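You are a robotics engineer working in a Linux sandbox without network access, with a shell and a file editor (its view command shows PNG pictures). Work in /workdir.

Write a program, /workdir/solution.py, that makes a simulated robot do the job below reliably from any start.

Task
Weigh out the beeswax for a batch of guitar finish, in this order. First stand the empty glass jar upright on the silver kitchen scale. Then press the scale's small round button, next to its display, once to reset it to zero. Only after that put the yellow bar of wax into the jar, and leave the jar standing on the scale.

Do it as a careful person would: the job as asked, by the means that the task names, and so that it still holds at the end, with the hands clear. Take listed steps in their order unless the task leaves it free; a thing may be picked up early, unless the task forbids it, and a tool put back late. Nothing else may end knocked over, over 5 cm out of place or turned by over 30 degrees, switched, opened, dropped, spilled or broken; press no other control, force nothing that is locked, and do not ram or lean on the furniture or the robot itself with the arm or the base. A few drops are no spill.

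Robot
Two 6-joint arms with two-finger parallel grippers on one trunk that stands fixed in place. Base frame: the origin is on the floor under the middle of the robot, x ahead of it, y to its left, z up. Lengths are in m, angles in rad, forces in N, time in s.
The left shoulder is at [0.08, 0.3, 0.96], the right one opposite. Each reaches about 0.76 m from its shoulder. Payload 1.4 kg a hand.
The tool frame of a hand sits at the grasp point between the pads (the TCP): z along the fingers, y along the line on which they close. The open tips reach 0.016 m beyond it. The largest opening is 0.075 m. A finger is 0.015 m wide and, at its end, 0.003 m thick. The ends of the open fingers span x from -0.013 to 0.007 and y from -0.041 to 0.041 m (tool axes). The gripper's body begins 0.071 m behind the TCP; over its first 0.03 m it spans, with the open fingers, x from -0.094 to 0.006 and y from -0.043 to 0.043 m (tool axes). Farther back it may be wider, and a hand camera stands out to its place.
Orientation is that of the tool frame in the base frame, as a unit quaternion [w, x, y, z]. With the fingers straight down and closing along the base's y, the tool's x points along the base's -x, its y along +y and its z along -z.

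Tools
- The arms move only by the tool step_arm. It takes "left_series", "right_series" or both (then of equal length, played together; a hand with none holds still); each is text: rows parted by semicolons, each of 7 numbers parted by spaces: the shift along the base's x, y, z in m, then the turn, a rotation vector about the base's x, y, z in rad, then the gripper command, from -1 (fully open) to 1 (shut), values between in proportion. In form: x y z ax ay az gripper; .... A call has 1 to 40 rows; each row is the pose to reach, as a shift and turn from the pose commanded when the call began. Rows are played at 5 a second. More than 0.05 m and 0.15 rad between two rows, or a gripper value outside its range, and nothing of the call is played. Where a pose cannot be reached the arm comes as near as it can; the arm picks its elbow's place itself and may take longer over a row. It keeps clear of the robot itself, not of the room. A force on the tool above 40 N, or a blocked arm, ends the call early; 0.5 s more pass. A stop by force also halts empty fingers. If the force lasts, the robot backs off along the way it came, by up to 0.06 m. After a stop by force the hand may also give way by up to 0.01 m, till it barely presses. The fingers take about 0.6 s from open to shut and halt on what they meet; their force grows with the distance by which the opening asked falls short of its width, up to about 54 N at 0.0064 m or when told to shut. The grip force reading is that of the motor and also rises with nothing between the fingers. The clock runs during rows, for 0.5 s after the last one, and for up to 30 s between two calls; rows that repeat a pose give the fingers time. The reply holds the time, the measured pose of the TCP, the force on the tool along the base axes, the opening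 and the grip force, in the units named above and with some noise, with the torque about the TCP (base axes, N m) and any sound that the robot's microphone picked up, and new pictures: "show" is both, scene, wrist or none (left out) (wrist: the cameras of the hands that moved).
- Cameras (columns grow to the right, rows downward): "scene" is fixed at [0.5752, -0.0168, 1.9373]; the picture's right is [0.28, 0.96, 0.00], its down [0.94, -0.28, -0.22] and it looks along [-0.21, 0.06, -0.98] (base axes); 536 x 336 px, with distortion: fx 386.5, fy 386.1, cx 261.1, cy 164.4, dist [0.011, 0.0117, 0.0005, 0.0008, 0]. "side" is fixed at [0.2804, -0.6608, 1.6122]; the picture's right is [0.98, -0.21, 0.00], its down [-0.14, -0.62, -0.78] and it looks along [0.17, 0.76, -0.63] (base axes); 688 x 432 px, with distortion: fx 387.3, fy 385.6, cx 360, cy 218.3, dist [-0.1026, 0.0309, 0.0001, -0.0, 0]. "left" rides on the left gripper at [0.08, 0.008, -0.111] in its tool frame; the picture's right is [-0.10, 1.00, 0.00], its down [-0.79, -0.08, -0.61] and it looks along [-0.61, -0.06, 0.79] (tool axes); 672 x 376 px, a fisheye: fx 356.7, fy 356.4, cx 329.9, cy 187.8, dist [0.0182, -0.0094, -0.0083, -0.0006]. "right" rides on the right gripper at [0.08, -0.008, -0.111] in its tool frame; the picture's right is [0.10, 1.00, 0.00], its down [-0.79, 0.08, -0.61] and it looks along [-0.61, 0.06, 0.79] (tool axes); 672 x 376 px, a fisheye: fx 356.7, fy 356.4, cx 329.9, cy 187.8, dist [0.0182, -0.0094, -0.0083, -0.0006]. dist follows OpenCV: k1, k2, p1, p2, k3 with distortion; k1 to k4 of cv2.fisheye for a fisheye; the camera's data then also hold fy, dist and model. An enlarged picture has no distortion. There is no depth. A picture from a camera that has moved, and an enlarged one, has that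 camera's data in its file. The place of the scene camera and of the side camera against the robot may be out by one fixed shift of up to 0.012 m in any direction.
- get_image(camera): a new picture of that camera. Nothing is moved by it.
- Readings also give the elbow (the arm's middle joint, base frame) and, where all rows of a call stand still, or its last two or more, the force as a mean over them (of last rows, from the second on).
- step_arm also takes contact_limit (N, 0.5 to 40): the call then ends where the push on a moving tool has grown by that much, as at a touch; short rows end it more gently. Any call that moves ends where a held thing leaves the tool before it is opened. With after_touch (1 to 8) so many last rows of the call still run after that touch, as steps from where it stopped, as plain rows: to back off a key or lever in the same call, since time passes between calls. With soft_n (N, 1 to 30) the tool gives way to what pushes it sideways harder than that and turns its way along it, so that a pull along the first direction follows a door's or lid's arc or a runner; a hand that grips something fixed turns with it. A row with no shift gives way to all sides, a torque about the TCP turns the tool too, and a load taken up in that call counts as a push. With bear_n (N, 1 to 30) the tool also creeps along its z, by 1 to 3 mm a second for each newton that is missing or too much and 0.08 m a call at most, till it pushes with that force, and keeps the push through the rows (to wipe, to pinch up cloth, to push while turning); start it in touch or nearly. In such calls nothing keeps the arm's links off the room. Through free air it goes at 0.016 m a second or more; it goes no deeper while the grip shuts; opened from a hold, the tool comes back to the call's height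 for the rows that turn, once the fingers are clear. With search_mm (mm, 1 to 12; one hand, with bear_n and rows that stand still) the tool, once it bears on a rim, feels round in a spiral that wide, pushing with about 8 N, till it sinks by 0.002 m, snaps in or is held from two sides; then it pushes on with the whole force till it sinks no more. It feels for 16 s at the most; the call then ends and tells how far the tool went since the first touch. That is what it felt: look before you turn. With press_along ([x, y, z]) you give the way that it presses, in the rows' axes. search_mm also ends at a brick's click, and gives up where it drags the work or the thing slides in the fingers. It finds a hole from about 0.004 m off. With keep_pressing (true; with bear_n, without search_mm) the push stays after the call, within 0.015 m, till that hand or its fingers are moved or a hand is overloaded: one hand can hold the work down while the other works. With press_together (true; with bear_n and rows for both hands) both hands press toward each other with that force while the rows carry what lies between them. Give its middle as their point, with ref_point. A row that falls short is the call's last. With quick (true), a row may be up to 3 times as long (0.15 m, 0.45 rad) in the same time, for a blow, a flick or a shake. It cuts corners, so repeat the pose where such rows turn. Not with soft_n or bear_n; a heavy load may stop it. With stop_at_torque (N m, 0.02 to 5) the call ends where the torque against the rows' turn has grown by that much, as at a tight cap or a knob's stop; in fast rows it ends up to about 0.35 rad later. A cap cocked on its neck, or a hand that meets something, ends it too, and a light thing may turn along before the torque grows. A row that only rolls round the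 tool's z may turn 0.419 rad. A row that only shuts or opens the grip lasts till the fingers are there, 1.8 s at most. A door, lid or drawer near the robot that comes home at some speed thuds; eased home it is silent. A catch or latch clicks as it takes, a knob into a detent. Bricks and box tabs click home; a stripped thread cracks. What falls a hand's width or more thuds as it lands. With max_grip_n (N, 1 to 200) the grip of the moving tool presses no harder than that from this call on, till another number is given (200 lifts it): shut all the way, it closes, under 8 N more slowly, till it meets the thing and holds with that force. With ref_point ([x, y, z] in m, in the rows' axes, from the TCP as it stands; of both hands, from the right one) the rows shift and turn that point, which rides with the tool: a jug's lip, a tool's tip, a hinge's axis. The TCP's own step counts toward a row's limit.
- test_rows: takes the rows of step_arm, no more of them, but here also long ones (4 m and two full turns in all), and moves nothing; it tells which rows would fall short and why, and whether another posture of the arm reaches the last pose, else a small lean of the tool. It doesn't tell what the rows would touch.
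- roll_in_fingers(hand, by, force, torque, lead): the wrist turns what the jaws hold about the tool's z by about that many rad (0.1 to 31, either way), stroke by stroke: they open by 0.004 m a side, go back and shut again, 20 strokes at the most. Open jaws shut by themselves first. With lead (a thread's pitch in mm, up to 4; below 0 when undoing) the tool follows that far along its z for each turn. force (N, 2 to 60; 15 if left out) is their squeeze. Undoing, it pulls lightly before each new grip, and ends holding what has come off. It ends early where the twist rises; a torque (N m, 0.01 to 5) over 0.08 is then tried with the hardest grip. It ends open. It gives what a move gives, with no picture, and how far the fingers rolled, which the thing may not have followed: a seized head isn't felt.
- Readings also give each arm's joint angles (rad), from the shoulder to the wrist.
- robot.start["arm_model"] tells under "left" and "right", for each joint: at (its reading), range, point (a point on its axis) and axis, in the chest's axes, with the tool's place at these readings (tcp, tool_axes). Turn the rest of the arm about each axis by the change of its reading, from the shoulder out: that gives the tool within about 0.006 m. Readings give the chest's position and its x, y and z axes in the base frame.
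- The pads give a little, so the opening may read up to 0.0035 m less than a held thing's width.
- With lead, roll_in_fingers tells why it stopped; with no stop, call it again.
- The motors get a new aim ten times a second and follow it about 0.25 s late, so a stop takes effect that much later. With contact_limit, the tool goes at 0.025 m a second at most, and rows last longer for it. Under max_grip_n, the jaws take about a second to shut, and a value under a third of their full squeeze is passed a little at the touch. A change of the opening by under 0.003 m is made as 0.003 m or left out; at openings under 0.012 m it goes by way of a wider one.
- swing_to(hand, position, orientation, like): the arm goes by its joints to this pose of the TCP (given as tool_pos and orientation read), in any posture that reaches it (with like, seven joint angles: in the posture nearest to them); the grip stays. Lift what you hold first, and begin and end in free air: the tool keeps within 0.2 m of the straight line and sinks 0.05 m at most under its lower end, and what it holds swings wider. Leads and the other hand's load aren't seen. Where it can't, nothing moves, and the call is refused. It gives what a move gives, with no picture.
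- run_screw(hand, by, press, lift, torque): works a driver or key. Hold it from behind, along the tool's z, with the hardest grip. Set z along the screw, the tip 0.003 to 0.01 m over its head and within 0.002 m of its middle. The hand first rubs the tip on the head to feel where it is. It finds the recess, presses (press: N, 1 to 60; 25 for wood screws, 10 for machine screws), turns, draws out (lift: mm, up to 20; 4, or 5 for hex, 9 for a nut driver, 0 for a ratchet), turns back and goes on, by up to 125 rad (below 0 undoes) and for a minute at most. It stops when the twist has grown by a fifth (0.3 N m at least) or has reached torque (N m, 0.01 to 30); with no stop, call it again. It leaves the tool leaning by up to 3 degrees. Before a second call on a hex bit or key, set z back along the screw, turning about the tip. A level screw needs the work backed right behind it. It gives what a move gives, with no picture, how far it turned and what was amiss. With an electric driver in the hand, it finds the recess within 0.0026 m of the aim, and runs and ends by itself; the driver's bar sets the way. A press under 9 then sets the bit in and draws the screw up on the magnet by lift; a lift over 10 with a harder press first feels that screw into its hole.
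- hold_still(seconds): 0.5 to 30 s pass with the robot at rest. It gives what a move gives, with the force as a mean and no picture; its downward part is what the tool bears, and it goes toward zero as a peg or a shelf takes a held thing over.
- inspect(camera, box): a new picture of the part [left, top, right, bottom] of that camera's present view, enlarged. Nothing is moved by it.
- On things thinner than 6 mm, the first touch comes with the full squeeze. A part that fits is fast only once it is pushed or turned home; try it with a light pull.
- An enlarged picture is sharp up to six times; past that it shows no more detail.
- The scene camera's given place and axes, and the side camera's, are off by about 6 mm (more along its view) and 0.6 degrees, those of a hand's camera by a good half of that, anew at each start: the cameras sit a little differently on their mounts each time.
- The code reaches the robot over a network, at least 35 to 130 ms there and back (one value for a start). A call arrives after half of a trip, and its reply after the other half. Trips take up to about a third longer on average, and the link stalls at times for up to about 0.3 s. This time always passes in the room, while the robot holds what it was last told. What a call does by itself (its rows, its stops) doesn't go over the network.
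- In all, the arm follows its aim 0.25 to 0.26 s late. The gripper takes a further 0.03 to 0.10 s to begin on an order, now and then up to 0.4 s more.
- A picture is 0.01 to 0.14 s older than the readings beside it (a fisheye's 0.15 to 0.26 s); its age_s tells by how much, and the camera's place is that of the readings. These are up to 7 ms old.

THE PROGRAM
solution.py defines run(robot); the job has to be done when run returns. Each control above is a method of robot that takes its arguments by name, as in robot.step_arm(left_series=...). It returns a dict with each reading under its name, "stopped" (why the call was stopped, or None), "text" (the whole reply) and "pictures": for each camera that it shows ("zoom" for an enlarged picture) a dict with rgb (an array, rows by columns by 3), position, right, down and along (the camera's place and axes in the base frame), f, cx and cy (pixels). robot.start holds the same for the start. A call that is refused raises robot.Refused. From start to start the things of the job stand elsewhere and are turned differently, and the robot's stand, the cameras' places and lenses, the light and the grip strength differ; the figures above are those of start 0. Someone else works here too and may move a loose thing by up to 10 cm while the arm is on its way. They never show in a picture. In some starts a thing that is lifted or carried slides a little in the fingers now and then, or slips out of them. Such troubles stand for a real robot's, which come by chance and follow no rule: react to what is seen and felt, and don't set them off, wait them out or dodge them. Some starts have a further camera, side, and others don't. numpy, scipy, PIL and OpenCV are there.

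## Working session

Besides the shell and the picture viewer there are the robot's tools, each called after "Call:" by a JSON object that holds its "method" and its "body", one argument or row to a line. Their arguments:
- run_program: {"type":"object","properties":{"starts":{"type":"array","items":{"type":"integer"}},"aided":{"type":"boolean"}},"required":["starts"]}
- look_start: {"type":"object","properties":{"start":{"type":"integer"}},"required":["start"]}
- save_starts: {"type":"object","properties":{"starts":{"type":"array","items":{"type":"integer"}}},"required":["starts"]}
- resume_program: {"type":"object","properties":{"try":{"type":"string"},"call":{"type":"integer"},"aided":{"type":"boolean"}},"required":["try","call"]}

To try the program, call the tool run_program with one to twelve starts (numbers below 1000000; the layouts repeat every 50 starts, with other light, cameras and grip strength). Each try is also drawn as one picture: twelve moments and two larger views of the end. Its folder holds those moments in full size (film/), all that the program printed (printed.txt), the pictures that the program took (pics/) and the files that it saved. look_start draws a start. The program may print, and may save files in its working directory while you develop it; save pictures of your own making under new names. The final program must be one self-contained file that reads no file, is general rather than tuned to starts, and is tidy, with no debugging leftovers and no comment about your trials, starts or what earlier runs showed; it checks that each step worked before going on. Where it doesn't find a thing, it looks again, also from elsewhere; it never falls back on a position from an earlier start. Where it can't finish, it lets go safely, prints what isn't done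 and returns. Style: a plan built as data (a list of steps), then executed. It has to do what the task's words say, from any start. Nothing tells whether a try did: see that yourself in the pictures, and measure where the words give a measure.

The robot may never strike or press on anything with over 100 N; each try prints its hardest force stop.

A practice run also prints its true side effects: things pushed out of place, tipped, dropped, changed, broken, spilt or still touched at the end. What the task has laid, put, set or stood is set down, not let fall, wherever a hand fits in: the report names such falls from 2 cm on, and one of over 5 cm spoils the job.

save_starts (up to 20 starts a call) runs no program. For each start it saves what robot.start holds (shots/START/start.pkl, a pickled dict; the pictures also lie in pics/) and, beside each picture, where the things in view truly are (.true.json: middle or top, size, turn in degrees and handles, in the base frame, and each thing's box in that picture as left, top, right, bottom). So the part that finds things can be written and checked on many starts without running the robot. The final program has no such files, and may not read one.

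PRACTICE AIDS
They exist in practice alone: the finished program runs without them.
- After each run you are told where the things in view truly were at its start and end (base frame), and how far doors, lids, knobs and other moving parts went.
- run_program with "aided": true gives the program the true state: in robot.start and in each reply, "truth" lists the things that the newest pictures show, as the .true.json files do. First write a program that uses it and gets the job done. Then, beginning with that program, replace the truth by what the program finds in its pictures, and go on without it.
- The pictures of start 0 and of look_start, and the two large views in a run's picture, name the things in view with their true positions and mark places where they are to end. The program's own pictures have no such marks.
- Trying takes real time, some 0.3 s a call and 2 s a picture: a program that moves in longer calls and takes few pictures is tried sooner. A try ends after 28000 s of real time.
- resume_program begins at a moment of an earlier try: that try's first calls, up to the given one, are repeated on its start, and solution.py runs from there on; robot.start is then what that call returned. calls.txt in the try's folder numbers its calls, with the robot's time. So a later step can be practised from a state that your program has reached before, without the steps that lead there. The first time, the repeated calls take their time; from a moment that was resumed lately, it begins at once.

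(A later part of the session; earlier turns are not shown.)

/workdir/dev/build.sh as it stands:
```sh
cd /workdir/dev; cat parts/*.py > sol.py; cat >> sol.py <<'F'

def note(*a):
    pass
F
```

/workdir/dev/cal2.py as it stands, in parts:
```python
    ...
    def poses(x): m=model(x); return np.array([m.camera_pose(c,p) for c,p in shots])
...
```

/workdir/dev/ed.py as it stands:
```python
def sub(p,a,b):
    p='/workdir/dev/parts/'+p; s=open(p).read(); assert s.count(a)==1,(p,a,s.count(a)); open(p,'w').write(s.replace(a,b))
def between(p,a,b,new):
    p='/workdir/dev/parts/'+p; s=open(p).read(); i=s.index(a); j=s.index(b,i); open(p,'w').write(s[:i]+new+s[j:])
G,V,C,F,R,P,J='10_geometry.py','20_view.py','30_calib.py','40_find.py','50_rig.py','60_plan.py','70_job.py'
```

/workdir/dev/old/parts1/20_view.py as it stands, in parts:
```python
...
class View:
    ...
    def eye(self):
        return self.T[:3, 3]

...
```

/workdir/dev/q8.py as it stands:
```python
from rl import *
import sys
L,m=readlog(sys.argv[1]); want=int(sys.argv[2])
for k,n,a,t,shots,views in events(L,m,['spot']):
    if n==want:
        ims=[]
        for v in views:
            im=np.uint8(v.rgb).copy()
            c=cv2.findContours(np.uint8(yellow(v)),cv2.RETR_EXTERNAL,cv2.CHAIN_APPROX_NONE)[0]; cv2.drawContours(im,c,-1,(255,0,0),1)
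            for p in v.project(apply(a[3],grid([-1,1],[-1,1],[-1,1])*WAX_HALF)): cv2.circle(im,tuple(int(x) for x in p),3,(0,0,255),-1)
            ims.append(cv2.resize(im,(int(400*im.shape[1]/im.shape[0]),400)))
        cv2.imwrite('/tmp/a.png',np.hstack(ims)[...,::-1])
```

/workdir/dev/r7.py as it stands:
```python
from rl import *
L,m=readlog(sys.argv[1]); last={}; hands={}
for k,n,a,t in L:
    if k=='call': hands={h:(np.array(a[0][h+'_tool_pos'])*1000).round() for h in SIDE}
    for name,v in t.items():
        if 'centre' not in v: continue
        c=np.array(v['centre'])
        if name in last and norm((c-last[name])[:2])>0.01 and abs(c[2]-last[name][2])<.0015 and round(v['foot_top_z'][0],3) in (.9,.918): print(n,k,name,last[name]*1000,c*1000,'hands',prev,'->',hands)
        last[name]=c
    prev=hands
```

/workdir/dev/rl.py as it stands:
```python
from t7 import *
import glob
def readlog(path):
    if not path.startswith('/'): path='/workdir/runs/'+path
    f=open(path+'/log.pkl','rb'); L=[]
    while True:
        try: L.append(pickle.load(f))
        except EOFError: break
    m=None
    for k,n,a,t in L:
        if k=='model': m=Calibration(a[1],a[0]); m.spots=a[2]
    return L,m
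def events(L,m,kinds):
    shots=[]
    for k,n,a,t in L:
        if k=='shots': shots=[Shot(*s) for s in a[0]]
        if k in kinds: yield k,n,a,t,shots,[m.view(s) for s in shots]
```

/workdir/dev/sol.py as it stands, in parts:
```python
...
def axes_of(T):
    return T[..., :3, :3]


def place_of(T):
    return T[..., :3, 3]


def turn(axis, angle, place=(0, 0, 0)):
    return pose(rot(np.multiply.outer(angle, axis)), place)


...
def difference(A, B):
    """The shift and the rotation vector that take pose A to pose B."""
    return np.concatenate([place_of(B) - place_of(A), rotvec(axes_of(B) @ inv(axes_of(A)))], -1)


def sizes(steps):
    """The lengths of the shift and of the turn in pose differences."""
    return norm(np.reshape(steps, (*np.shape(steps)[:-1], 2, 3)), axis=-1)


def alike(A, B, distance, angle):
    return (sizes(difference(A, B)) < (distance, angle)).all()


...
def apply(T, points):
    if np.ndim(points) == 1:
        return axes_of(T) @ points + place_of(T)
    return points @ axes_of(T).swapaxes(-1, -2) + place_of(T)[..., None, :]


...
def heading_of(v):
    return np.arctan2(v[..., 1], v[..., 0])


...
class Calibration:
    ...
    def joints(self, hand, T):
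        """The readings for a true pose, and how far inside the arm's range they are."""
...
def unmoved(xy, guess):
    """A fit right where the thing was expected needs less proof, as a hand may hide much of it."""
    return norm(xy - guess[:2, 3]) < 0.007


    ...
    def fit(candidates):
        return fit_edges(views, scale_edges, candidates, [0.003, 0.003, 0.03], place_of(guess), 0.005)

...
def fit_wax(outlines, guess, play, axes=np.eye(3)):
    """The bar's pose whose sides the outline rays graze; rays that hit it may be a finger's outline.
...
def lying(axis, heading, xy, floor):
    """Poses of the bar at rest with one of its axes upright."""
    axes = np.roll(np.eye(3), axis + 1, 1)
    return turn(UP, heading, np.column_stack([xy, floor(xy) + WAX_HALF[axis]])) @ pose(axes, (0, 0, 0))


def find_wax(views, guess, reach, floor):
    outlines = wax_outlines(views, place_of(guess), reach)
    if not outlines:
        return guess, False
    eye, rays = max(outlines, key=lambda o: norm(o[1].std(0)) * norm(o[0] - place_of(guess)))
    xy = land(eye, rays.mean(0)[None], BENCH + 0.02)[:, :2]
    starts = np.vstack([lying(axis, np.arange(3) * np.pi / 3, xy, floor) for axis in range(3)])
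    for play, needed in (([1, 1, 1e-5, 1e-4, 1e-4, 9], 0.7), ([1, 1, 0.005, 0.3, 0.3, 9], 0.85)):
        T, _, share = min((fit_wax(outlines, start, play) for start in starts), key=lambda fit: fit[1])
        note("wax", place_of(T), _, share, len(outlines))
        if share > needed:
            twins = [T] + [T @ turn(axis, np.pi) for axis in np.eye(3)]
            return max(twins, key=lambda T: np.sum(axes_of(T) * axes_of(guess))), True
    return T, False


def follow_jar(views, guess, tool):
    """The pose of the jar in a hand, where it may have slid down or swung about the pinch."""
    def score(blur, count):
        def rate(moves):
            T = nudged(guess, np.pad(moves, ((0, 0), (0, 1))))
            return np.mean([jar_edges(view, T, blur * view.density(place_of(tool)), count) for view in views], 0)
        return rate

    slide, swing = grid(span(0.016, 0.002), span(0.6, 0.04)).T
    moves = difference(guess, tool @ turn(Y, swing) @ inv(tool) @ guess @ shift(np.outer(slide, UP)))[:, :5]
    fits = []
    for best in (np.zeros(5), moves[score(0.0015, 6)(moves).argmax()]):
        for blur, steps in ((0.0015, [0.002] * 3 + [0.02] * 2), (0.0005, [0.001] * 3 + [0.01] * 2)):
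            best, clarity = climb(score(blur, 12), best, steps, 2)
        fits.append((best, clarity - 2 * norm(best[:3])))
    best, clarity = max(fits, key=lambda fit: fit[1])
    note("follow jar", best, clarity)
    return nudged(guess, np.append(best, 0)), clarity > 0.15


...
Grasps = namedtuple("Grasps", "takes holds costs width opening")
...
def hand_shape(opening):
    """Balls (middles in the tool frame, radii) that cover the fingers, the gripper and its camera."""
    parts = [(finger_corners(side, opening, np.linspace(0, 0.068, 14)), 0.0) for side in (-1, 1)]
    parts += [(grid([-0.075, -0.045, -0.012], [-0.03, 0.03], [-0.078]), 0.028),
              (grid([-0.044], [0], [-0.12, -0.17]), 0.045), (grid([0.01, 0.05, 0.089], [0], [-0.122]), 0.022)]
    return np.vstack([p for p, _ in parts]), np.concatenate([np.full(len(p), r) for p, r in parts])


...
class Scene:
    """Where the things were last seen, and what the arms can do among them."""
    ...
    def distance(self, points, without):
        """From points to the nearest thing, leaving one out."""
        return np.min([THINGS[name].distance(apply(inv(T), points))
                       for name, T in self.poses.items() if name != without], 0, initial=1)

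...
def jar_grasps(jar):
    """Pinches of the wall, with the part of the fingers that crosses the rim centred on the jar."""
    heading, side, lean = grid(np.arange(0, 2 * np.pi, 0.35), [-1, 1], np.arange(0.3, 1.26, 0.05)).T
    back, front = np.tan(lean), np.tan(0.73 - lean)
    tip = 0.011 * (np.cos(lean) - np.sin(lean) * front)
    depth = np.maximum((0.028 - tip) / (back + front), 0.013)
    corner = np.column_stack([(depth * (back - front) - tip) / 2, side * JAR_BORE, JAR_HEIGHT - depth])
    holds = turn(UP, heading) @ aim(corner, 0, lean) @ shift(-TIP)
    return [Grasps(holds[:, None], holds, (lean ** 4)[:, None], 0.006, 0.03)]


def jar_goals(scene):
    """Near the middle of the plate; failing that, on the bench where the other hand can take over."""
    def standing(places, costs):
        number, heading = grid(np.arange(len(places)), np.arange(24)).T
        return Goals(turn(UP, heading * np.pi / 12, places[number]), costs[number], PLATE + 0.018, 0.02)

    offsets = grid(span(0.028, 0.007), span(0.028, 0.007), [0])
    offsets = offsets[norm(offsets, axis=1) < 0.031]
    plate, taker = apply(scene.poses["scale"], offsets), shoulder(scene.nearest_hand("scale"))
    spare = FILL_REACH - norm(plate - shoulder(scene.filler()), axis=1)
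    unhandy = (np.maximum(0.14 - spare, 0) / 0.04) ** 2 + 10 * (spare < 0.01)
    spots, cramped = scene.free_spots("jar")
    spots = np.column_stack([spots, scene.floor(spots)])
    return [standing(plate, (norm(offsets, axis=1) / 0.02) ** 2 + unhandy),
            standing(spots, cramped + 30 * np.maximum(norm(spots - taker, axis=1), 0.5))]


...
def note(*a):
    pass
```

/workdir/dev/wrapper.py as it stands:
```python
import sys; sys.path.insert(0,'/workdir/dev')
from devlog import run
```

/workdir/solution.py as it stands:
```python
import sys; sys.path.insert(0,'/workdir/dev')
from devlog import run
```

View /tmp/a.png

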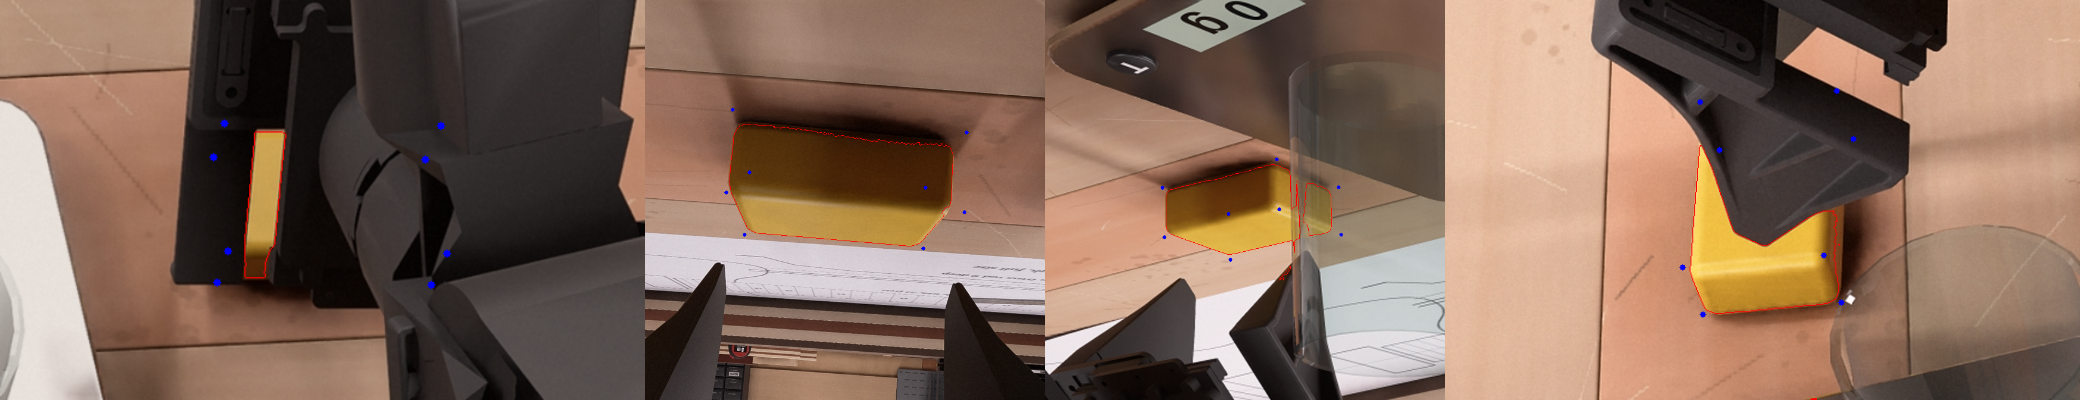

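```bash
cd /workdir/dev; cat > /tmp/e.py <<'E'
import sys; sys.path.insert(0,'/workdir/dev')
from ed import *
sub(F,"        if share > needed:","        if share > needed - 0.2 * unmoved(T[:2, 3], guess):")
sub(P,"np.arange(0.3, 1.26, 0.05)).T","np.arange(0.3, 1.41, 0.05)).T")
sub(P,"(0.028 - tip) / (back + front), 0.013)","(0.028 - tip) / (back + front), np.minimum(0.013, 0.042 / back))")
sub(P,"(lean ** 4)[:, None], 0.006, 0.03)]","(lean ** 4 + 10 * (depth < 0.013))[:, None], 0.006, 0.03)]")
E
python3 /tmp/e.py; sh build.sh; cat > q9.py <<'E'
from rl import *
out=[]
for run in sorted(glob.glob('/workdir/runs/02[349]_*')):
    try: L,m=readlog(run)
    except Exception: continue
    seen=False
    for k,n,a,t in L:
        if k=='call': last=a[0]
        if k=='carry': hand=a[0][1]; seen=False
        if k=='held' and a[0]=='jar' and not seen:
            seen=True; out.append((round(float(np.arccos(-a[2][2,2])),2),last[hand+'_grip_width'],t['brush jar']['tilt']))
print(sorted(out))
E
python3 q9.py; grep -n "^ *26[0-9]" ../runs/029_start135/calls.txt | cut -c1-120
```

```text
[(0.54, 0.0052, 1), (0.58, 0.005, 2), (0.58, 0.0058, 0), (0.59, 0.005, 1), (0.64, 0.0062, 1), (0.68, 0.0061, 1), (0.69, 0.0057, 1), (0.73, 0.0065, 1), (0.76, 0.0046, 1), (0.76, 0.0058, 1), (0.79, 0.0056, 1), (0.84, 0.0059, 1), (0.84, 0.0061, 0), (0.85, 0.0043, 1), (0.95, 0.0051, 1), (0.95, 0.0057, 0), (0.98, 0.006, 1), (0.99, 0.0035, 2), (0.99, 0.0058, 1), (0.99, 0.0059, 1), (0.99, 0.0059, 1), (1.0, 0.0045, 0), (1.0, 0.0059, 1), (1.01, 0.0059, 4), (1.03, 0.0056, 1), (1.04, 0.0056, 0), (1.04, 0.0058, 1), (1.04, 0.0063, 1), (1.09, 0.0059, 1), (1.09, 0.0063, 1), (1.1, 0.0046, 1)]
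260:260 205.9 s inspect
261:261 211.1 s step_arm
262:262 213.9 s step_arm
263:263 214.8 s swing_to
264:264 214.9 s inspect
265:265 215.0 s inspect
266:266 215.1 s inspect
267:267 215.2 s inspect
268:268 215.7 s inspect
269:269 215.8 s inspect
```

Call:
{"method": "resume_program", "body": {
  "try": "029_start135",
  "call": 263,
  "aided": true
}}

```text
start 135: the program crashed; ended at 215 s after 0 calls; force stops 0; side effects: none; picture: runs/030_start135/film.png
truly, at the start (base frame, m): brush jar middle [0.612, 0.163, 0.955], turned -150.0 degrees; kitchen scale middle [0.71, -0.076, 0.909], turned -106.0 degrees; kitchen scale tare button middle [0.612, -0.105, 0.919], slid to -0.0 (shut 0.0, open 0.002); beeswax bar middle [0.726, -0.243, 0.912], turned 118.0 degrees; try square middle [0.862, 0.433, 0.908], turned -88.0 degrees
truly, at the end (base frame, m): brush jar middle [0.743, -0.119, 0.973], turned -175.0 degrees; kitchen scale middle [0.71, -0.076, 0.909], turned -106.0 degrees; kitchen scale tare button middle [0.612, -0.105, 0.919], slid to -0.0 (shut 0.0, open 0.002); beeswax bar middle [0.726, -0.243, 0.912], turned 118.0 degrees
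truly, parts that move: kitchen scale tare button slides from 0 (shut) to 2 (open) mm: -0 at the start, -0 to -0 on the way, -0 at the end
Traceback (most recent call last):
  File "/workdir/dev/devlog.py", line 43, in run
    try: (main or sol.run)(spy)
         ~~~~~~~~~~~~~~~~~^^^^^
  File "/workdir/dev/sol.py", line 1398, in run
    job, tries, able = Job(robot), Counter(), True
                       ~~~^^^^^^^
  File "/workdir/dev/sol.py", line 1090, in __init__
    self.rig, self.scene, self.load = Rig(robot), None, None
                                      ~~~^^^^^^^
  File "/workdir/dev/sol.py", line 704, in __init__
    self.model = Calibration({hand: inv(read_pose(self.reply, hand)) @ given_pose(self.cameras[hand])
                                                                                  ~~~~~~~~~~~~^^^^^^
KeyError: 'left'
```

```bash
cd /workdir/dev; cat > wrapper_resume.py <<'E'
import sys; sys.path.insert(0,'/workdir/dev')
import devlog
def run(robot):
    pics={}
    for c in ('scene','right','left','side'):
        try: pics.update(robot.get_image(camera=c)['pictures'])
        except robot.Refused: pass
    robot.start['pictures']=pics
    devlog.run(robot)
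E
cp wrapper_resume.py ../solution.py
```

```text
(no output)
```

Call:
{"method": "resume_program", "body": {
  "try": "029_start135",
  "call": 263,
  "aided": true
}}

```text
start 135: the program ran to its end; ended at 335 s after 221 calls; force stops 0; side effects: none; picture: runs/031_start135/film.png
truly, at the start (base frame, m): brush jar middle [0.612, 0.163, 0.955], turned -150.0 degrees; kitchen scale middle [0.71, -0.076, 0.909], turned -106.0 degrees; kitchen scale tare button middle [0.612, -0.105, 0.919], slid to -0.0 (shut 0.0, open 0.002); beeswax bar middle [0.726, -0.243, 0.912], turned 118.0 degrees; try square middle [0.862, 0.433, 0.908], turned -88.0 degrees
truly, at the end (base frame, m): brush jar middle [0.743, -0.119, 0.973], turned -175.0 degrees; kitchen scale middle [0.71, -0.076, 0.909], turned -106.0 degrees; kitchen scale tare button middle [0.612, -0.105, 0.919], slid to -0.0 (shut 0.0, open 0.002); beeswax bar middle [0.726, -0.243, 0.912], turned 118.0 degrees
truly, parts that move: kitchen scale tare button slides from 0 (shut) to 2 (open) mm: -0 at the start, -0 to -0 on the way, -0 at the end
Setback (stand the jar on the scale): no hand can reach the jar where it is
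Setback (stand the jar on the scale): no hand can reach the jar where it is
Setback (stand the jar on the scale): no hand can reach the jar where it is
Setback (stand the jar on the scale): no hand can reach the jar where it is
Setback (stand the jar on the scale): no hand can reach the jar where it is
Setback (stand the jar on the scale): no hand can reach the jar where it is
Setback (stand the jar on the scale): no hand can reach the jar where it is
Not done: stand the jar on the scale; zero the scale; get the wax within reach; stand the wax on end; lower the wax into the jar
```

```bash
cd /workdir/dev; cat > q10.py <<'E'
from rl import *
np.set_printoptions(precision=3,suppress=True,linewidth=200)
L,m=readlog('031_start135'); sc=Scene(m,m.spots)
for k,n,a,t in L:
    if k=='spot' and a[4]: sc.poses[a[0]]=a[3]
g=jar_grasps(None)[0]; T=sc.poses['jar']@g.holds; lean=np.arccos(-T[:,2,2])
q,room=m.joints('right',T); gap=sc.gap(T,hand_shape(0.03))
P,r=hand_shape(0.03)
for l in np.arange(0.9,1.41,0.05):
    s=np.flatnonzero(abs(lean-l)<0.01); i=s[room[s].argmax()]
    pts=apply(T[i],P); d=np.minimum(sc.distance(pts,None),pts[:,2]-BENCH)-r
    print(round(l,2),room[i].round(3),gap[i].round(4),q[i],P[d.argmin()], [ (nm,(THINGS[nm].distance(apply(inv(Tt),pts))-r).min().round(4)) for nm,Tt in sc.poses.items()])
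E
python3 q10.py
```

```text
0.9 -0.667 0.0081 [0.237 1.076 0.336 0.901 1.749 0.158] [ 0.006  0.015 -0.021] [('scale', np.float64(0.0919)), ('jar', np.float64(0.0081)), ('wax', np.float64(0.0936))]
0.95 -0.554 0.0078 [0.24  1.08  0.336 0.846 1.759 0.15 ] [ 0.006  0.015 -0.021] [('scale', np.float64(0.0863)), ('jar', np.float64(0.0078)), ('wax', np.float64(0.095))]
1.0 -0.442 0.0074 [0.242 1.086 0.336 0.79  1.768 0.142] [ 0.006  0.015 -0.021] [('scale', np.float64(0.0798)), ('jar', np.float64(0.0074)), ('wax', np.float64(0.0964))]
1.05 -0.331 0.0069 [0.245 1.092 0.336 0.733 1.777 0.133] [ 0.006  0.015 -0.021] [('scale', np.float64(0.0734)), ('jar', np.float64(0.0069)), ('wax', np.float64(0.0979))]
1.1 -0.226 0.0062 [0.247 1.102 0.336 0.672 1.785 0.123] [ 0.006  0.015 -0.026] [('scale', np.float64(0.0662)), ('jar', np.float64(0.0062)), ('wax', np.float64(0.0988))]
1.15 -0.131 0.0048 [0.249 1.116 0.335 0.607 1.792 0.113] [ 0.006  0.015 -0.026] [('scale', np.float64(0.0583)), ('jar', np.float64(0.0048)), ('wax', np.float64(0.0993))]
1.2 -0.045 0.0041 [0.251 1.131 0.335 0.541 1.798 0.102] [ 0.006  0.015 -0.031] [('scale', np.float64(0.0503)), ('jar', np.float64(0.0041)), ('wax', np.float64(0.1))]
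1.25 0.018 0.0027 [0.252 1.119 0.403 0.434 1.803 0.09 ] [ 0.006  0.015 -0.031] [('scale', np.float64(0.0424)), ('jar', np.float64(0.0027)), ('wax', np.float64(0.1007))]
1.3 0.069 0.0023 [0.253 1.064 0.562 0.278 1.809 0.078] [ 0.006  0.015 -0.036] [('scale', np.float64(0.0359)), ('jar', np.float64(0.0023)), ('wax', np.float64(0.0964))]
1.35 0.134 0.0018 [0.256 1.021 0.692 0.141 1.814 0.066] [ 0.006  0.015 -0.031] [('scale', np.float64(0.0306)), ('jar', np.float64(0.0018)), ('wax', np.float64(0.0929))]
1.4 0.218 0.001 [0.258 0.974 0.819 0.009 1.819 0.054] [ 0.006  0.015 -0.031] [('scale', np.float64(0.0253)), ('jar', np.float64(0.001)), ('wax', np.float64(0.0896))]
```

```bash
cd /workdir/dev; cat > /tmp/e.py <<'E'
import sys; sys.path.insert(0,'/workdir/dev')
from ed import *
sub(P,"0.042 / back","0.036 / back")
E
python3 /tmp/e.py; sh build.sh; python3 q10.py | cut -c1-70 | tail -5
```

```text
1.2 -0.045 0.0041 [0.251 1.131 0.335 0.541 1.798 0.102] [ 0.006  0.015
1.25 0.026 0.0029 [0.252 1.1   0.437 0.419 1.804 0.09 ] [ 0.006  0.015
1.3 0.087 0.0026 [0.255 1.041 0.603 0.261 1.81  0.079] [ 0.006  0.015 
1.35 0.161 0.0022 [0.257 0.994 0.736 0.123 1.816 0.067] [ 0.006  0.015
1.4 0.246 0.0018 [ 0.259  0.952  0.856 -0.006  1.821  0.054] [ 0.006  
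```

Call:
{"method": "resume_program", "body": {
  "try": "029_start135",
  "call": 263,
  "aided": true
}}

```text
start 135: the program ran to its end; ended at 707 s after 576 calls; force stops 0; side effects: none; picture: runs/032_start135/film.png
truly, at the start (base frame, m): brush jar middle [0.612, 0.163, 0.955], turned -150.0 degrees; kitchen scale middle [0.71, -0.076, 0.909], turned -106.0 degrees; kitchen scale tare button middle [0.612, -0.105, 0.919], slid to -0.0 (shut 0.0, open 0.002); beeswax bar middle [0.726, -0.243, 0.912], turned 118.0 degrees; try square middle [0.862, 0.433, 0.908], turned -88.0 degrees
truly, at the end (base frame, m): brush jar middle [0.684, -0.09, 0.973], turned 178.0 degrees; kitchen scale middle [0.71, -0.076, 0.909], turned -106.0 degrees; kitchen scale tare button middle [0.612, -0.105, 0.919], slid to -0.0 (shut 0.0, open 0.002); beeswax bar middle [0.686, -0.092, 0.957], turned -79.0 degrees
truly, parts that move: kitchen scale tare button slides from 0 (shut) to 2 (open) mm: -0 at the start, -0 to 1.4 on the way, -0 at the end
Setback (stand the jar on the scale): the fingers missed the jar
Setback (stand the jar on the scale): the fingers missed the jar
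Setback (lower the wax into the jar): the wax has been moved
Setback (lower the wax into the jar): the wax has been moved
Setback (lower the wax into the jar): the wax has been moved
Done: the jar stands on the zeroed scale, with the wax in it.
```

```bash
cd /workdir/dev; python3 r7.py 032_start135 | cut -c1-200 | head -70; grep -B3 -A1 "missed the jar" ../runs/032_start135/log.txt | cut -c1-200;  grep "held jar\|carry\|press\|click" ../runs/032_start135/log.txt | cut -c1-200; grep -B2 "wax has been" ../runs/032_start135/log.txt | cut -c1-200
```

```text
293 call beeswax bar [ 726. -243.  912.] [ 641. -275.  912.] hands {'left': array([ 258.,  278., 1180.]), 'right': array([ 762., -231.,  975.])} -> {'left': array([ 258.,  278., 1180.]), 'right': arra
[122] settle [-0.5 -0.6 -0.5 -0.2  0.5 -0.1]
[123] call t=323.3 r n4 [ 752.4 -158.6 1019. ] dq[  2.7 -37.4  57.3 -58.   -4.9  -7.3] F[5.8 1.8 2.8] w11.6 g31.6 {'max_grip_n': 35}  
[124] call t=324.9 r n4 [ 752.7 -158.8 1018.4] dq[  2.5 -40.1  67.2 -68.   -3.6  -6.4] F[6.3 1.5 1.9] w31.6 g0.1 {'max_grip_n': 35}  
[124] setback the fingers missed the jar
[125] call t=327.8 r n11 [ 746.5 -157.5 1066.7] dq[ 0.7 -5.2 20.9 -7.  -5.  -2.9] F[-5.6 -1.2 -4.6] w31.6 g0.0   
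--
[162] call t=354.1 r n1 [ 752.7 -160.5 1017.3] dq[  1.4   1.3   0.5 -43.5  -3.1   6.5] F[-4.6 -1.1 -1.6] w31.6 g0.1   
[163] call t=356.9 r n4 [ 749.3 -162.8 1019.6] dq[  0.7  -6.2  -8.  -11.1   0.7   1. ] F[-2.  -0.4  0.3] w11.0 g33.6 {'max_grip_n': 35}  
[164] call t=358.4 r n4 [ 749.1 -162.1 1019.6] dq[  1.7  -4.1 -13.4  -6.2   0.4   0.1] F[0.6 0.1 1.1] w31.0 g0.0 {'max_grip_n': 35}  
[164] setback the fingers missed the jar
[165] call t=361.3 r n11 [ 744.  -162.7 1067.2] dq[-0.7  8.5 -8.4 10.1 -1.1  1.2] F[-2.7 -0.4 -1.8] w31.0 g0.0   
[105] carry right cost 37.0 w 0.006
[143] carry right cost 26.9 w 0.006
[183] carry right cost 37.0 w 0.006
[206] held jar  ok at [ 749.9 -129.8 1006.3] moved [10.9 -1.5 -5.1  0.6 -2.9  0. ] up 4.5 | err [0.9 0.2 1.3] tilt 5 foot [0.947, 1.064]
[214] held jar  ok at [687.6 -85.4 995.4] moved [ 1.   3.5  5.  -0.   0.6  0. ] up 0.8 | err [1.6 0.6 2.4] tilt 1 foot [0.937, 1.049]
[227] held jar  ok at [684.1 -89.  976.1] moved [ 2.   0.5  1.   0.3 -2.3  0. ] up 2.9 | err [1.1 1.  2.1] tilt 2 foot [0.918, 1.031]
[262] call t=433.9 r n8 [ 607.8 -110.7  921.6] dq[ -2.5 -15.2 -23.  -58.8  -1.7  -2.3] F[4.6 1.1 4.5] w0.2 g0.0   {'heard': 'click'}
[262] press 24.0 [ -2.2  -0.3  -2.6  29.1 -86.5  -0.3] 0.0014
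[320] carry right cost 4.7 w 0.045
[397] carry right cost 10.6 w 0.025
[431] carry right cost 10.6 w 0.025
[465] carry right cost 10.6 w 0.025
[500] carry right cost 10.6 w 0.025
[408] wax [ 0.598 -0.327  0.935] 386.753 0.55 3
[408] spot wax 0.015 ok at [ 597.6 -327.2  935. ] moved [-2.8 -3.  -0.  -0.   0.  27.5] up 0.0 | err [-1.4 -2.2  0. ] tilt 90 foot [0.9, 0.97]
[408] setback the wax has been moved
--
[442] wax [ 0.597 -0.327  0.935] 384.505 0.512 3
[442] spot wax 0.015 ok at [ 597.4 -327.   935. ] moved [-3.  -2.8 -0.  -0.   0.  28.9] up 0.0 | err [-1.6 -2.   0. ] tilt 90 foot [0.9, 0.97]
[442] setback the wax has been moved
--
[477] wax [ 0.597 -0.327  0.935] 381.257 0.512 3
[477] spot wax 0.015 ok at [ 597.4 -326.9  935. ] moved [-2.9 -2.8 -0.  -0.   0.  29.2] up 0.0 | err [-1.6 -1.9  0. ] tilt 90 foot [0.9, 0.97]
[477] setback the wax has been moved
```

```bash
cd /workdir/dev; python3 q8.py 032_start135 408
```

```text
(no output)
```

View /tmp/a.png

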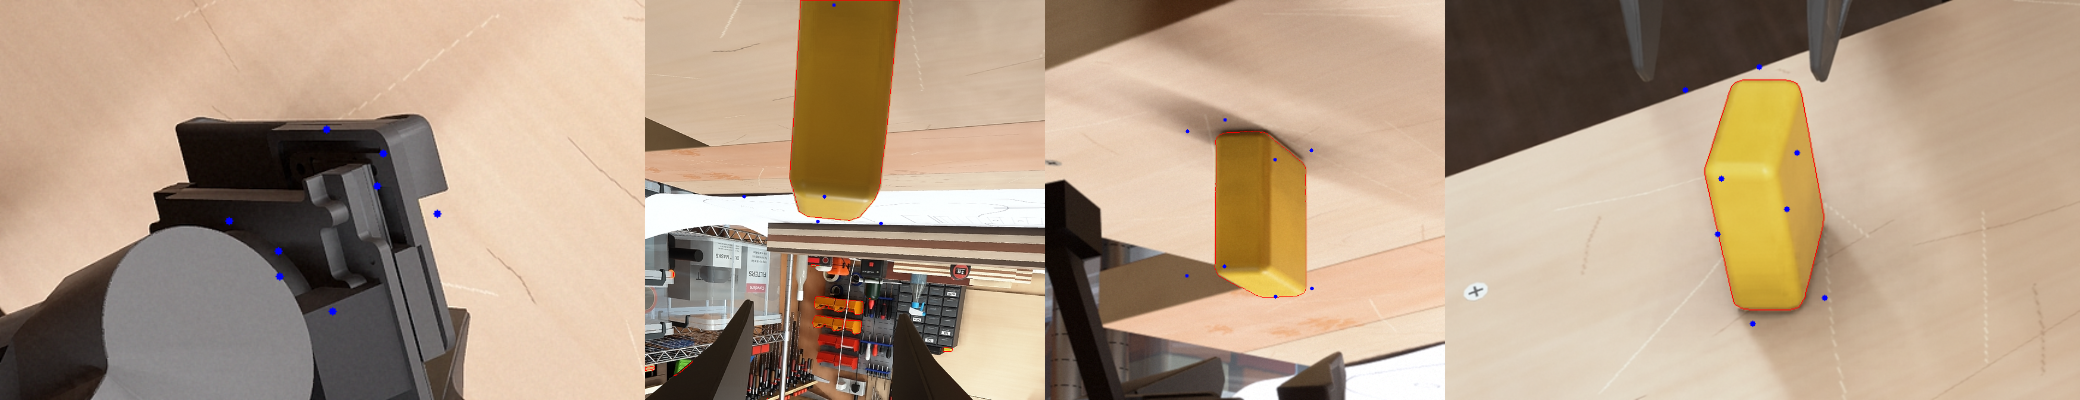

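```bash
cd /workdir/dev; cat > /tmp/e.py <<'E'
import sys; sys.path.insert(0,'/workdir/dev')
from ed import *
between(F,"    starts = np.vstack([lying(axis, np.arange(3)","def follow_jar",'''    upright = np.abs(guess[2, :3]).argmax()
    starts = np.vstack([lying(axis, np.arange(4) * np.pi / 4, xy, floor) for axis in range(3)]
                       + [lying(upright, heading_of(guess[:, (upright + 1) % 3]), guess[None, :2, 3], floor)])
    for play, needed in (([1, 1, 1e-5, 1e-4, 1e-4, 9], 0.7), ([1, 1, 0.005, 0.3, 0.3, 9], 0.85)):
        T, _, share = min((fit_wax(outlines, start, play) for start in starts), key=lambda fit: fit[1])
        twins = [T] + [T @ turn(axis, np.pi) for axis in np.eye(3)]
        T = max(twins, key=lambda twin: np.sum(axes_of(twin) * axes_of(guess)))
        note("wax", place_of(T), _, share, len(outlines))
        if share > (0.5 if alike(T, guess, 0.005, 0.1) else needed):
            return T, True
    return T, False


''')
between(P,"    return [Grasps(holds[:, None], holds, (lean ** 4","def jar_goals",'''    return [Grasps(holds[kind, None], holds[kind], lean[kind, None] ** 4 + risk, width, 0.03)
            for kind, risk, width in ((depth > 0.0125, 0, 0.006), (depth < 0.0125, 10, 0.0095))]


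''')
sub(P,"np.arange(0.3, 1.41, 0.05)).T","np.arange(0.3, 1.36, 0.05)).T")
E
python3 /tmp/e.py; sh build.sh; cat > q11.py <<'E'
from rl import *
from multiprocessing import Pool
import sys,time
def one(run):
    L,m=readlog(run); out=[]
    if m is None: return out
    sc=Scene(m,m.spots)
    for k,n,a,t,shots,views in events(L,m,['spot']):
        if a[0]=='scale' and a[4]: sc.poses['scale']=a[3]
        if a[0]!='wax' or 'beeswax bar' not in t: continue
        t0=time.process_time(); T,ok=find_wax(views,a[1],a[2],sc.floor); dt=time.process_time()-t0
        c=np.array(t['beeswax bar']['centre'])
        out.append((run[-12:],n,a[2],bool(a[4]),round(1000*norm(place_of(a[3])-c),1),bool(ok),round(1000*norm(place_of(T)-c),1),round(np.degrees(sizes(difference(T,a[3]))[1])),round(dt,1)))
    return out
runs=sum([sorted(glob.glob('/workdir/runs/'+p+'*')) for p in sys.argv[1:]],[])
with Pool(4) as p: R=sum(p.map(one,runs),[])
print(len(R),np.mean([r[-1] for r in R]))
for r in R:
    if r[3]!=r[5] or r[5] and (r[6]>6 or r[7]>3): print(*r)
E
nproc; OMP_NUM_THREADS=1 timeout 570 python3 q11.py 029 032
```

```text
2
229 3.6419213973799125
029_start215 368 0.015 True 6.1 True 6.1 0 5.4
029_start226 385 0.015 True 6.1 True 6.1 0 4.8
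029_start226 389 0.015 True 6.1 True 6.1 0 4.9
029_start228 362 0.015 False 4.7 True 5.0 179 3.7
029_start228 370 0.015 False 4.7 True 4.9 179 4.4
029_start228 403 0.015 False 3.4 True 3.3 179 4.3
029_start228 407 0.12 False 3.4 True 3.4 178 4.4
029_start228 441 0.015 False 4.5 True 4.7 178 4.1
029_start228 449 0.015 False 4.5 True 4.6 178 4.2
029_start228 483 0.015 False 5.0 True 5.4 179 3.8
029_start228 491 0.015 False 5.0 True 5.6 179 4.4
029_start228 525 0.015 False 5.1 True 5.7 179 3.9
029_start228 533 0.015 False 5.2 True 5.7 178 3.4
029_start228 568 0.015 False 4.4 True 4.7 179 4.2
029_start228 777 0.015 False 4.0 True 6.4 4 3.2
029_start228 781 0.12 True 4.3 True 7.1 5 3.7
029_start228 785 0.015 False 3.9 True 6.5 4 3.5
032_start135 408 0.015 True 2.6 True 1.4 27 3.8
032_start135 442 0.015 True 2.5 True 1.5 29 2.5
032_start135 477 0.015 True 2.5 True 1.6 29 2.2
```

```bash
cd /workdir/dev; cp wrapper.py ../solution.py
```

```text
(no output)
```

Call:
{"method": "run_program", "body": {
  "starts": [135,251,253,256,258,260,262,266,268,270,281,285],
  "aided": true
}}

```text
start 135: the program ran to its end; ended at 372 s after 405 calls; force stops 0; side effects: none; picture: runs/033_start135/film.png
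truly, at the start (base frame, m): brush jar middle [0.612, 0.163, 0.955], turned -150.0 degrees; kitchen scale middle [0.71, -0.076, 0.909], turned -106.0 degrees; kitchen scale tare button middle [0.612, -0.105, 0.919], slid to -0.0 (shut 0.0, open 0.002); beeswax bar middle [0.726, -0.243, 0.912], turned 118.0 degrees; try square middle [0.862, 0.433, 0.908], turned -88.0 degrees
truly, at the end (base frame, m): brush jar middle [0.683, -0.068, 0.973], turned 160.0 degrees; kitchen scale middle [0.71, -0.076, 0.909], turned -106.0 degrees; kitchen scale tare button middle [0.612, -0.105, 0.919], slid to -0.0 (shut 0.0, open 0.002); beeswax bar middle [0.69, -0.069, 0.957], turned -5.0 degrees
truly, parts that move: kitchen scale tare button slides from 0 (shut) to 2 (open) mm: -0 at the start, -0 to 1.7 on the way, -0 at the end
Done: the jar stands on the zeroed scale, with the wax in it.

start 251: the program ran to its end; ended at 319 s after 336 calls; force stops 0; side effects: none; picture: runs/033_start251/film.png
truly, at the start (base frame, m): brush jar middle [0.53, 0.27, 0.955], turned 108.0 degrees; kitchen scale middle [0.543, -0.14, 0.909], turned -113.0 degrees; kitchen scale tare button middle [0.442, -0.157, 0.919], slid to -0.0 (shut 0.0, open 0.002); beeswax bar middle [0.487, -0.304, 0.912], turned 176.0 degrees; try square middle [0.662, 0.433, 0.908], turned -88.0 degrees; eraser middle [0.65, 0.3, 0.906], turned -70.0 degrees; pencil middle [0.63, 0.157, 0.904], turned -82.0 degrees
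truly, at the end (base frame, m): brush jar middle [0.54, -0.142, 0.973], turned 55.0 degrees; kitchen scale middle [0.543, -0.14, 0.909], turned -113.0 degrees; kitchen scale tare button middle [0.442, -0.157, 0.919], slid to -0.0 (shut 0.0, open 0.002); beeswax bar middle [0.537, -0.14, 0.957], turned 161.0 degrees
truly, parts that move: kitchen scale tare button slides from 0 (shut) to 2 (open) mm: -0 at the start, -0 to 2 on the way, -0 at the end; bevel tongue turns from 0 (shut) to 175 (open) degrees: 9 at the start, 9 to 9 on the way, 9 at the end
Done: the jar stands on the zeroed scale, with the wax in it.

start 253: the program ran to its end; ended at 309 s after 358 calls; force stops 0; side effects: none; picture: runs/033_start253/film.png
truly, at the start (base frame, m): brush jar middle [0.573, 0.175, 0.955], turned 106.0 degrees; kitchen scale middle [0.62, -0.05, 0.909], turned -90.0 degrees; kitchen scale tare button middle [0.534, -0.105, 0.919], slid to -0.0 (shut 0.0, open 0.002); beeswax bar middle [0.634, -0.214, 0.912], turned 66.0 degrees; try square middle [0.762, 0.433, 0.908], turned -88.0 degrees; eraser middle [0.75, 0.3, 0.906], turned -70.0 degrees; pencil middle [0.73, 0.157, 0.904], turned -82.0 degrees
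truly, at the end (base frame, m): brush jar middle [0.591, -0.052, 0.973], turned 73.0 degrees; kitchen scale middle [0.62, -0.05, 0.909], turned -90.0 degrees; kitchen scale tare button middle [0.534, -0.105, 0.919], slid to -0.0 (shut 0.0, open 0.002); beeswax bar middle [0.597, -0.049, 0.957], turned -149.0 degrees
truly, parts that move: kitchen scale tare button slides from 0 (shut) to 2 (open) mm: -0 at the start, -0 to 1.8 on the way, -0 at the end
Done: the jar stands on the zeroed scale, with the wax in it.

start 256: the program ran to its end; ended at 321 s after 349 calls; force stops 0; side effects: none; picture: runs/033_start256/film.png
truly, at the start (base frame, m): brush jar middle [0.65, 0.232, 0.955], turned 24.0 degrees; kitchen scale middle [0.6, -0.067, 0.909], turned -103.0 degrees; kitchen scale tare button middle [0.504, -0.101, 0.919], slid to -0.0 (shut 0.0, open 0.002); beeswax bar middle [0.539, -0.307, 0.912], turned 49.0 degrees; try square middle [0.762, 0.433, 0.908], turned -88.0 degrees; eraser middle [0.75, 0.3, 0.906], turned -70.0 degrees; pencil middle [0.73, 0.157, 0.904], turned -82.0 degrees
truly, at the end (base frame, m): brush jar middle [0.58, -0.076, 0.973], turned -9.0 degrees; kitchen scale middle [0.6, -0.067, 0.909], turned -103.0 degrees; kitchen scale tare button middle [0.504, -0.101, 0.919], slid to -0.0 (shut 0.0, open 0.002); beeswax bar middle [0.585, -0.073, 0.957], turned -144.0 degrees
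truly, parts that move: kitchen scale tare button slides from 0 (shut) to 2 (open) mm: -0 at the start, -0 to 2 on the way, -0 at the end; bevel tongue turns from 0 (shut) to 175 (open) degrees: 9 at the start, 9 to 9 on the way, 9 at the end
Done: the jar stands on the zeroed scale, with the wax in it.

start 258: the program ran to its end; ended at 320 s after 345 calls; force stops 0; side effects: none; picture: runs/033_start258/film.png
truly, at the start (base frame, m): brush jar middle [0.424, 0.194, 0.955], turned -76.0 degrees; kitchen scale middle [0.609, -0.08, 0.909], turned -96.0 degrees; kitchen scale tare button middle [0.517, -0.125, 0.919], slid to -0.0 (shut 0.0, open 0.002); beeswax bar middle [0.559, -0.372, 0.912], turned 141.0 degrees; try square middle [0.712, 0.433, 0.908], turned -88.0 degrees; eraser middle [0.7, 0.3, 0.906], turned -70.0 degrees; pencil middle [0.68, 0.157, 0.904], turned -82.0 degrees
truly, at the end (base frame, m): brush jar middle [0.594, -0.084, 0.973], turned -85.0 degrees; kitchen scale middle [0.609, -0.08, 0.909], turned -96.0 degrees; kitchen scale tare button middle [0.517, -0.125, 0.919], slid to -0.0 (shut 0.0, open 0.002); beeswax bar middle [0.598, -0.084, 0.957], turned -37.0 degrees
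truly, parts that move: kitchen scale tare button slides from 0 (shut) to 2 (open) mm: -0 at the start, -0 to 2 on the way, -0 at the end; bevel locking knob turns from 0 (shut) to 120 (open) degrees: 0 at the start, 0 to 0 on the way, 0 at the end; bevel tongue turns from 0 (shut) to 175 (open) degrees: 9 at the start, 9 to 9 on the way, 9 at the end
Done: the jar stands on the zeroed scale, with the wax in it.

start 260: the program ran to its end; ended at 313 s after 359 calls; force stops 0; side effects: none; picture: runs/033_start260/film.png
truly, at the start (base frame, m): brush jar middle [0.484, 0.204, 0.955], turned -154.0 degrees; kitchen scale middle [0.57, -0.1, 0.909], turned -90.0 degrees; kitchen scale tare button middle [0.484, -0.155, 0.919], slid to -0.0 (shut 0.0, open 0.002); beeswax bar middle [0.525, -0.248, 0.912], turned 70.0 degrees; try square middle [0.712, 0.383, 0.908], turned -88.0 degrees; eraser middle [0.7, 0.25, 0.906], turned -70.0 degrees; pencil middle [0.68, 0.107, 0.904], turned -82.0 degrees
truly, at the end (base frame, m): brush jar middle [0.565, -0.1, 0.973], turned -154.0 degrees; kitchen scale middle [0.57, -0.1, 0.909], turned -90.0 degrees; kitchen scale tare button middle [0.484, -0.155, 0.919], slid to -0.0 (shut 0.0, open 0.002); beeswax bar middle [0.567, -0.098, 0.957], turned -122.0 degrees
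truly, parts that move: kitchen scale tare button slides from 0 (shut) to 2 (open) mm: -0 at the start, -0 to 2 on the way, -0 at the end
Done: the jar stands on the zeroed scale, with the wax in it.

start 262: the program ran to its end; ended at 315 s after 332 calls; force stops 0; side effects: none; picture: runs/033_start262/film.png
truly, at the start (base frame, m): brush jar middle [0.372, 0.197, 0.955], turned -158.0 degrees; kitchen scale middle [0.498, 0.004, 0.909], turned -95.0 degrees; kitchen scale tare button middle [0.408, -0.044, 0.919], slid to -0.0 (shut 0.0, open 0.002); beeswax bar middle [0.386, -0.196, 0.912], turned -38.0 degrees; pencil middle [0.63, 0.207, 0.904], turned -82.0 degrees; eraser middle [0.65, 0.35, 0.906], turned -70.0 degrees; try square middle [0.662, 0.483, 0.908], turned -88.0 degrees
truly, at the end (base frame, m): brush jar middle [0.5, 0.002, 0.973], turned -156.0 degrees; kitchen scale middle [0.498, 0.004, 0.909], turned -95.0 degrees; kitchen scale tare button middle [0.408, -0.044, 0.919], slid to -0.0 (shut 0.0, open 0.002); beeswax bar middle [0.497, 0.002, 0.957], turned -6.0 degrees
truly, parts that move: kitchen scale tare button slides from 0 (shut) to 2 (open) mm: -0 at the start, -0 to 2 on the way, -0 at the end; bevel tongue turns from 0 (shut) to 175 (open) degrees: 9 at the start, 9 to 9 on the way, 9 at the end
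Done: the jar stands on the zeroed scale, with the wax in it.

start 266: the program ran to its end; ended at 309 s after 355 calls; force stops 0; side effects: none; picture: runs/033_start266/film.png
truly, at the start (base frame, m): brush jar middle [0.547, 0.201, 0.955], turned -18.0 degrees; kitchen scale middle [0.497, -0.006, 0.909], turned -72.0 degrees; kitchen scale tare button middle [0.432, -0.084, 0.919], slid to -0.0 (shut 0.0, open 0.002); beeswax bar middle [0.534, -0.256, 0.912], turned -130.0 degrees; pencil middle [0.73, 0.207, 0.904], turned -82.0 degrees; try square middle [0.762, 0.483, 0.908], turned -88.0 degrees; eraser middle [0.75, 0.35, 0.906], turned -70.0 degrees
truly, at the end (base frame, m): brush jar middle [0.499, -0.006, 0.973], turned -18.0 degrees; kitchen scale middle [0.497, -0.006, 0.909], turned -72.0 degrees; kitchen scale tare button middle [0.432, -0.084, 0.919], slid to -0.0 (shut 0.0, open 0.002); beeswax bar middle [0.501, -0.003, 0.957], turned 45.0 degrees
truly, parts that move: kitchen scale tare button slides from 0 (shut) to 2 (open) mm: -0 at the start, -0 to 2 on the way, -0 at the end
Done: the jar stands on the zeroed scale, with the wax in it.

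start 268: the program ran to its end; ended at 328 s after 352 calls; force stops 0; side effects: none; picture: runs/033_start268/film.png
truly, at the start (base frame, m): brush jar middle [0.492, 0.261, 0.955], turned -140.0 degrees; kitchen scale middle [0.545, 0.01, 0.909], turned -88.0 degrees; kitchen scale tare button middle [0.461, -0.048, 0.919], slid to -0.0 (shut 0.0, open 0.002); beeswax bar middle [0.475, -0.199, 0.912], turned 23.0 degrees; pencil middle [0.73, 0.257, 0.904], turned -82.0 degrees
truly, at the end (base frame, m): brush jar middle [0.529, 0.009, 0.973], turned -158.0 degrees; kitchen scale middle [0.545, 0.01, 0.909], turned -88.0 degrees; kitchen scale tare button middle [0.461, -0.048, 0.919], slid to -0.0 (shut 0.0, open 0.002); beeswax bar middle [0.528, 0.011, 0.957], turned -64.0 degrees
truly, parts that move: kitchen scale tare button slides from 0 (shut) to 2 (open) mm: -0 at the start, -0 to 2 on the way, -0 at the end
Done: the jar stands on the zeroed scale, with the wax in it.

start 270: the program ran to its end; ended at 300 s after 352 calls; force stops 0; side effects: none; picture: runs/033_start270/film.png
truly, at the start (base frame, m): brush jar middle [0.616, 0.181, 0.955], turned 128.0 degrees; kitchen scale middle [0.602, -0.02, 0.909], turned -72.0 degrees; kitchen scale tare button middle [0.537, -0.098, 0.919], slid to -0.0 (shut 0.0, open 0.002); beeswax bar middle [0.456, -0.274, 0.912], turned -75.0 degrees; pencil middle [0.73, 0.207, 0.904], turned -82.0 degrees; try square middle [0.762, 0.483, 0.908], turned -88.0 degrees; eraser middle [0.75, 0.35, 0.906], turned -70.0 degrees
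truly, at the end (base frame, m): brush jar middle [0.575, -0.018, 0.973], turned 94.0 degrees; kitchen scale middle [0.602, -0.02, 0.909], turned -72.0 degrees; kitchen scale tare button middle [0.537, -0.098, 0.919], slid to -0.0 (shut 0.0, open 0.002); beeswax bar middle [0.575, -0.018, 0.957], turned -45.0 degrees
truly, parts that move: kitchen scale tare button slides from 0 (shut) to 2 (open) mm: -0 at the start, -0 to 2 on the way, -0 at the end; bevel tongue turns from 0 (shut) to 175 (open) degrees: 9 at the start, 9 to 9 on the way, 9 at the end
Done: the jar stands on the zeroed scale, with the wax in it.

start 281: the program ran to its end; ended at 355 s after 385 calls; force stops 0; side effects: none; picture: runs/033_start281/film.png
truly, at the start (base frame, m): brush jar middle [0.54, 0.187, 0.955], turned 19.0 degrees; kitchen scale middle [0.521, -0.071, 0.909], turned -110.0 degrees; kitchen scale tare button middle [0.421, -0.093, 0.919], slid to -0.0 (shut 0.0, open 0.002); beeswax bar middle [0.472, -0.299, 0.912], turned 73.0 degrees; try square middle [0.762, 0.433, 0.908], turned -88.0 degrees; eraser middle [0.75, 0.3, 0.906], turned -70.0 degrees; pencil middle [0.73, 0.157, 0.904], turned -82.0 degrees
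truly, at the end (base frame, m): brush jar middle [0.518, -0.071, 0.973], turned 18.0 degrees; kitchen scale middle [0.521, -0.071, 0.909], turned -110.0 degrees; kitchen scale tare button middle [0.421, -0.093, 0.919], slid to -0.0 (shut 0.0, open 0.002); beeswax bar middle [0.518, -0.07, 0.957], turned -47.0 degrees
truly, parts that move: kitchen scale tare button slides from 0 (shut) to 2 (open) mm: -0 at the start, -0 to 2 on the way, -0 at the end
Setback (stand the wax on end): the wax has been moved
Done: the jar stands on the zeroed scale, with the wax in it.

start 285: the program ran to its end; ended at 375 s after 424 calls; force stops 0; side effects: none; picture: runs/033_start285/film.png
truly, at the start (base frame, m): brush jar middle [0.612, 0.163, 0.955], turned -150.0 degrees; kitchen scale middle [0.71, -0.076, 0.909], turned -106.0 degrees; kitchen scale tare button middle [0.612, -0.105, 0.919], slid to -0.0 (shut 0.0, open 0.002); beeswax bar middle [0.726, -0.243, 0.912], turned 118.0 degrees; try square middle [0.862, 0.433, 0.908], turned -88.0 degrees
truly, at the end (base frame, m): brush jar middle [0.685, -0.063, 0.973], turned 162.0 degrees; kitchen scale middle [0.71, -0.076, 0.909], turned -106.0 degrees; kitchen scale tare button middle [0.612, -0.105, 0.919], slid to -0.0 (shut 0.0, open 0.002); beeswax bar middle [0.684, -0.063, 0.957], turned 163.0 degrees
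truly, parts that move: kitchen scale tare button slides from 0 (shut) to 2 (open) mm: -0 at the start, -0 to 2 on the way, -0 at the end
Done: the jar stands on the zeroed scale, with the wax in it.
```

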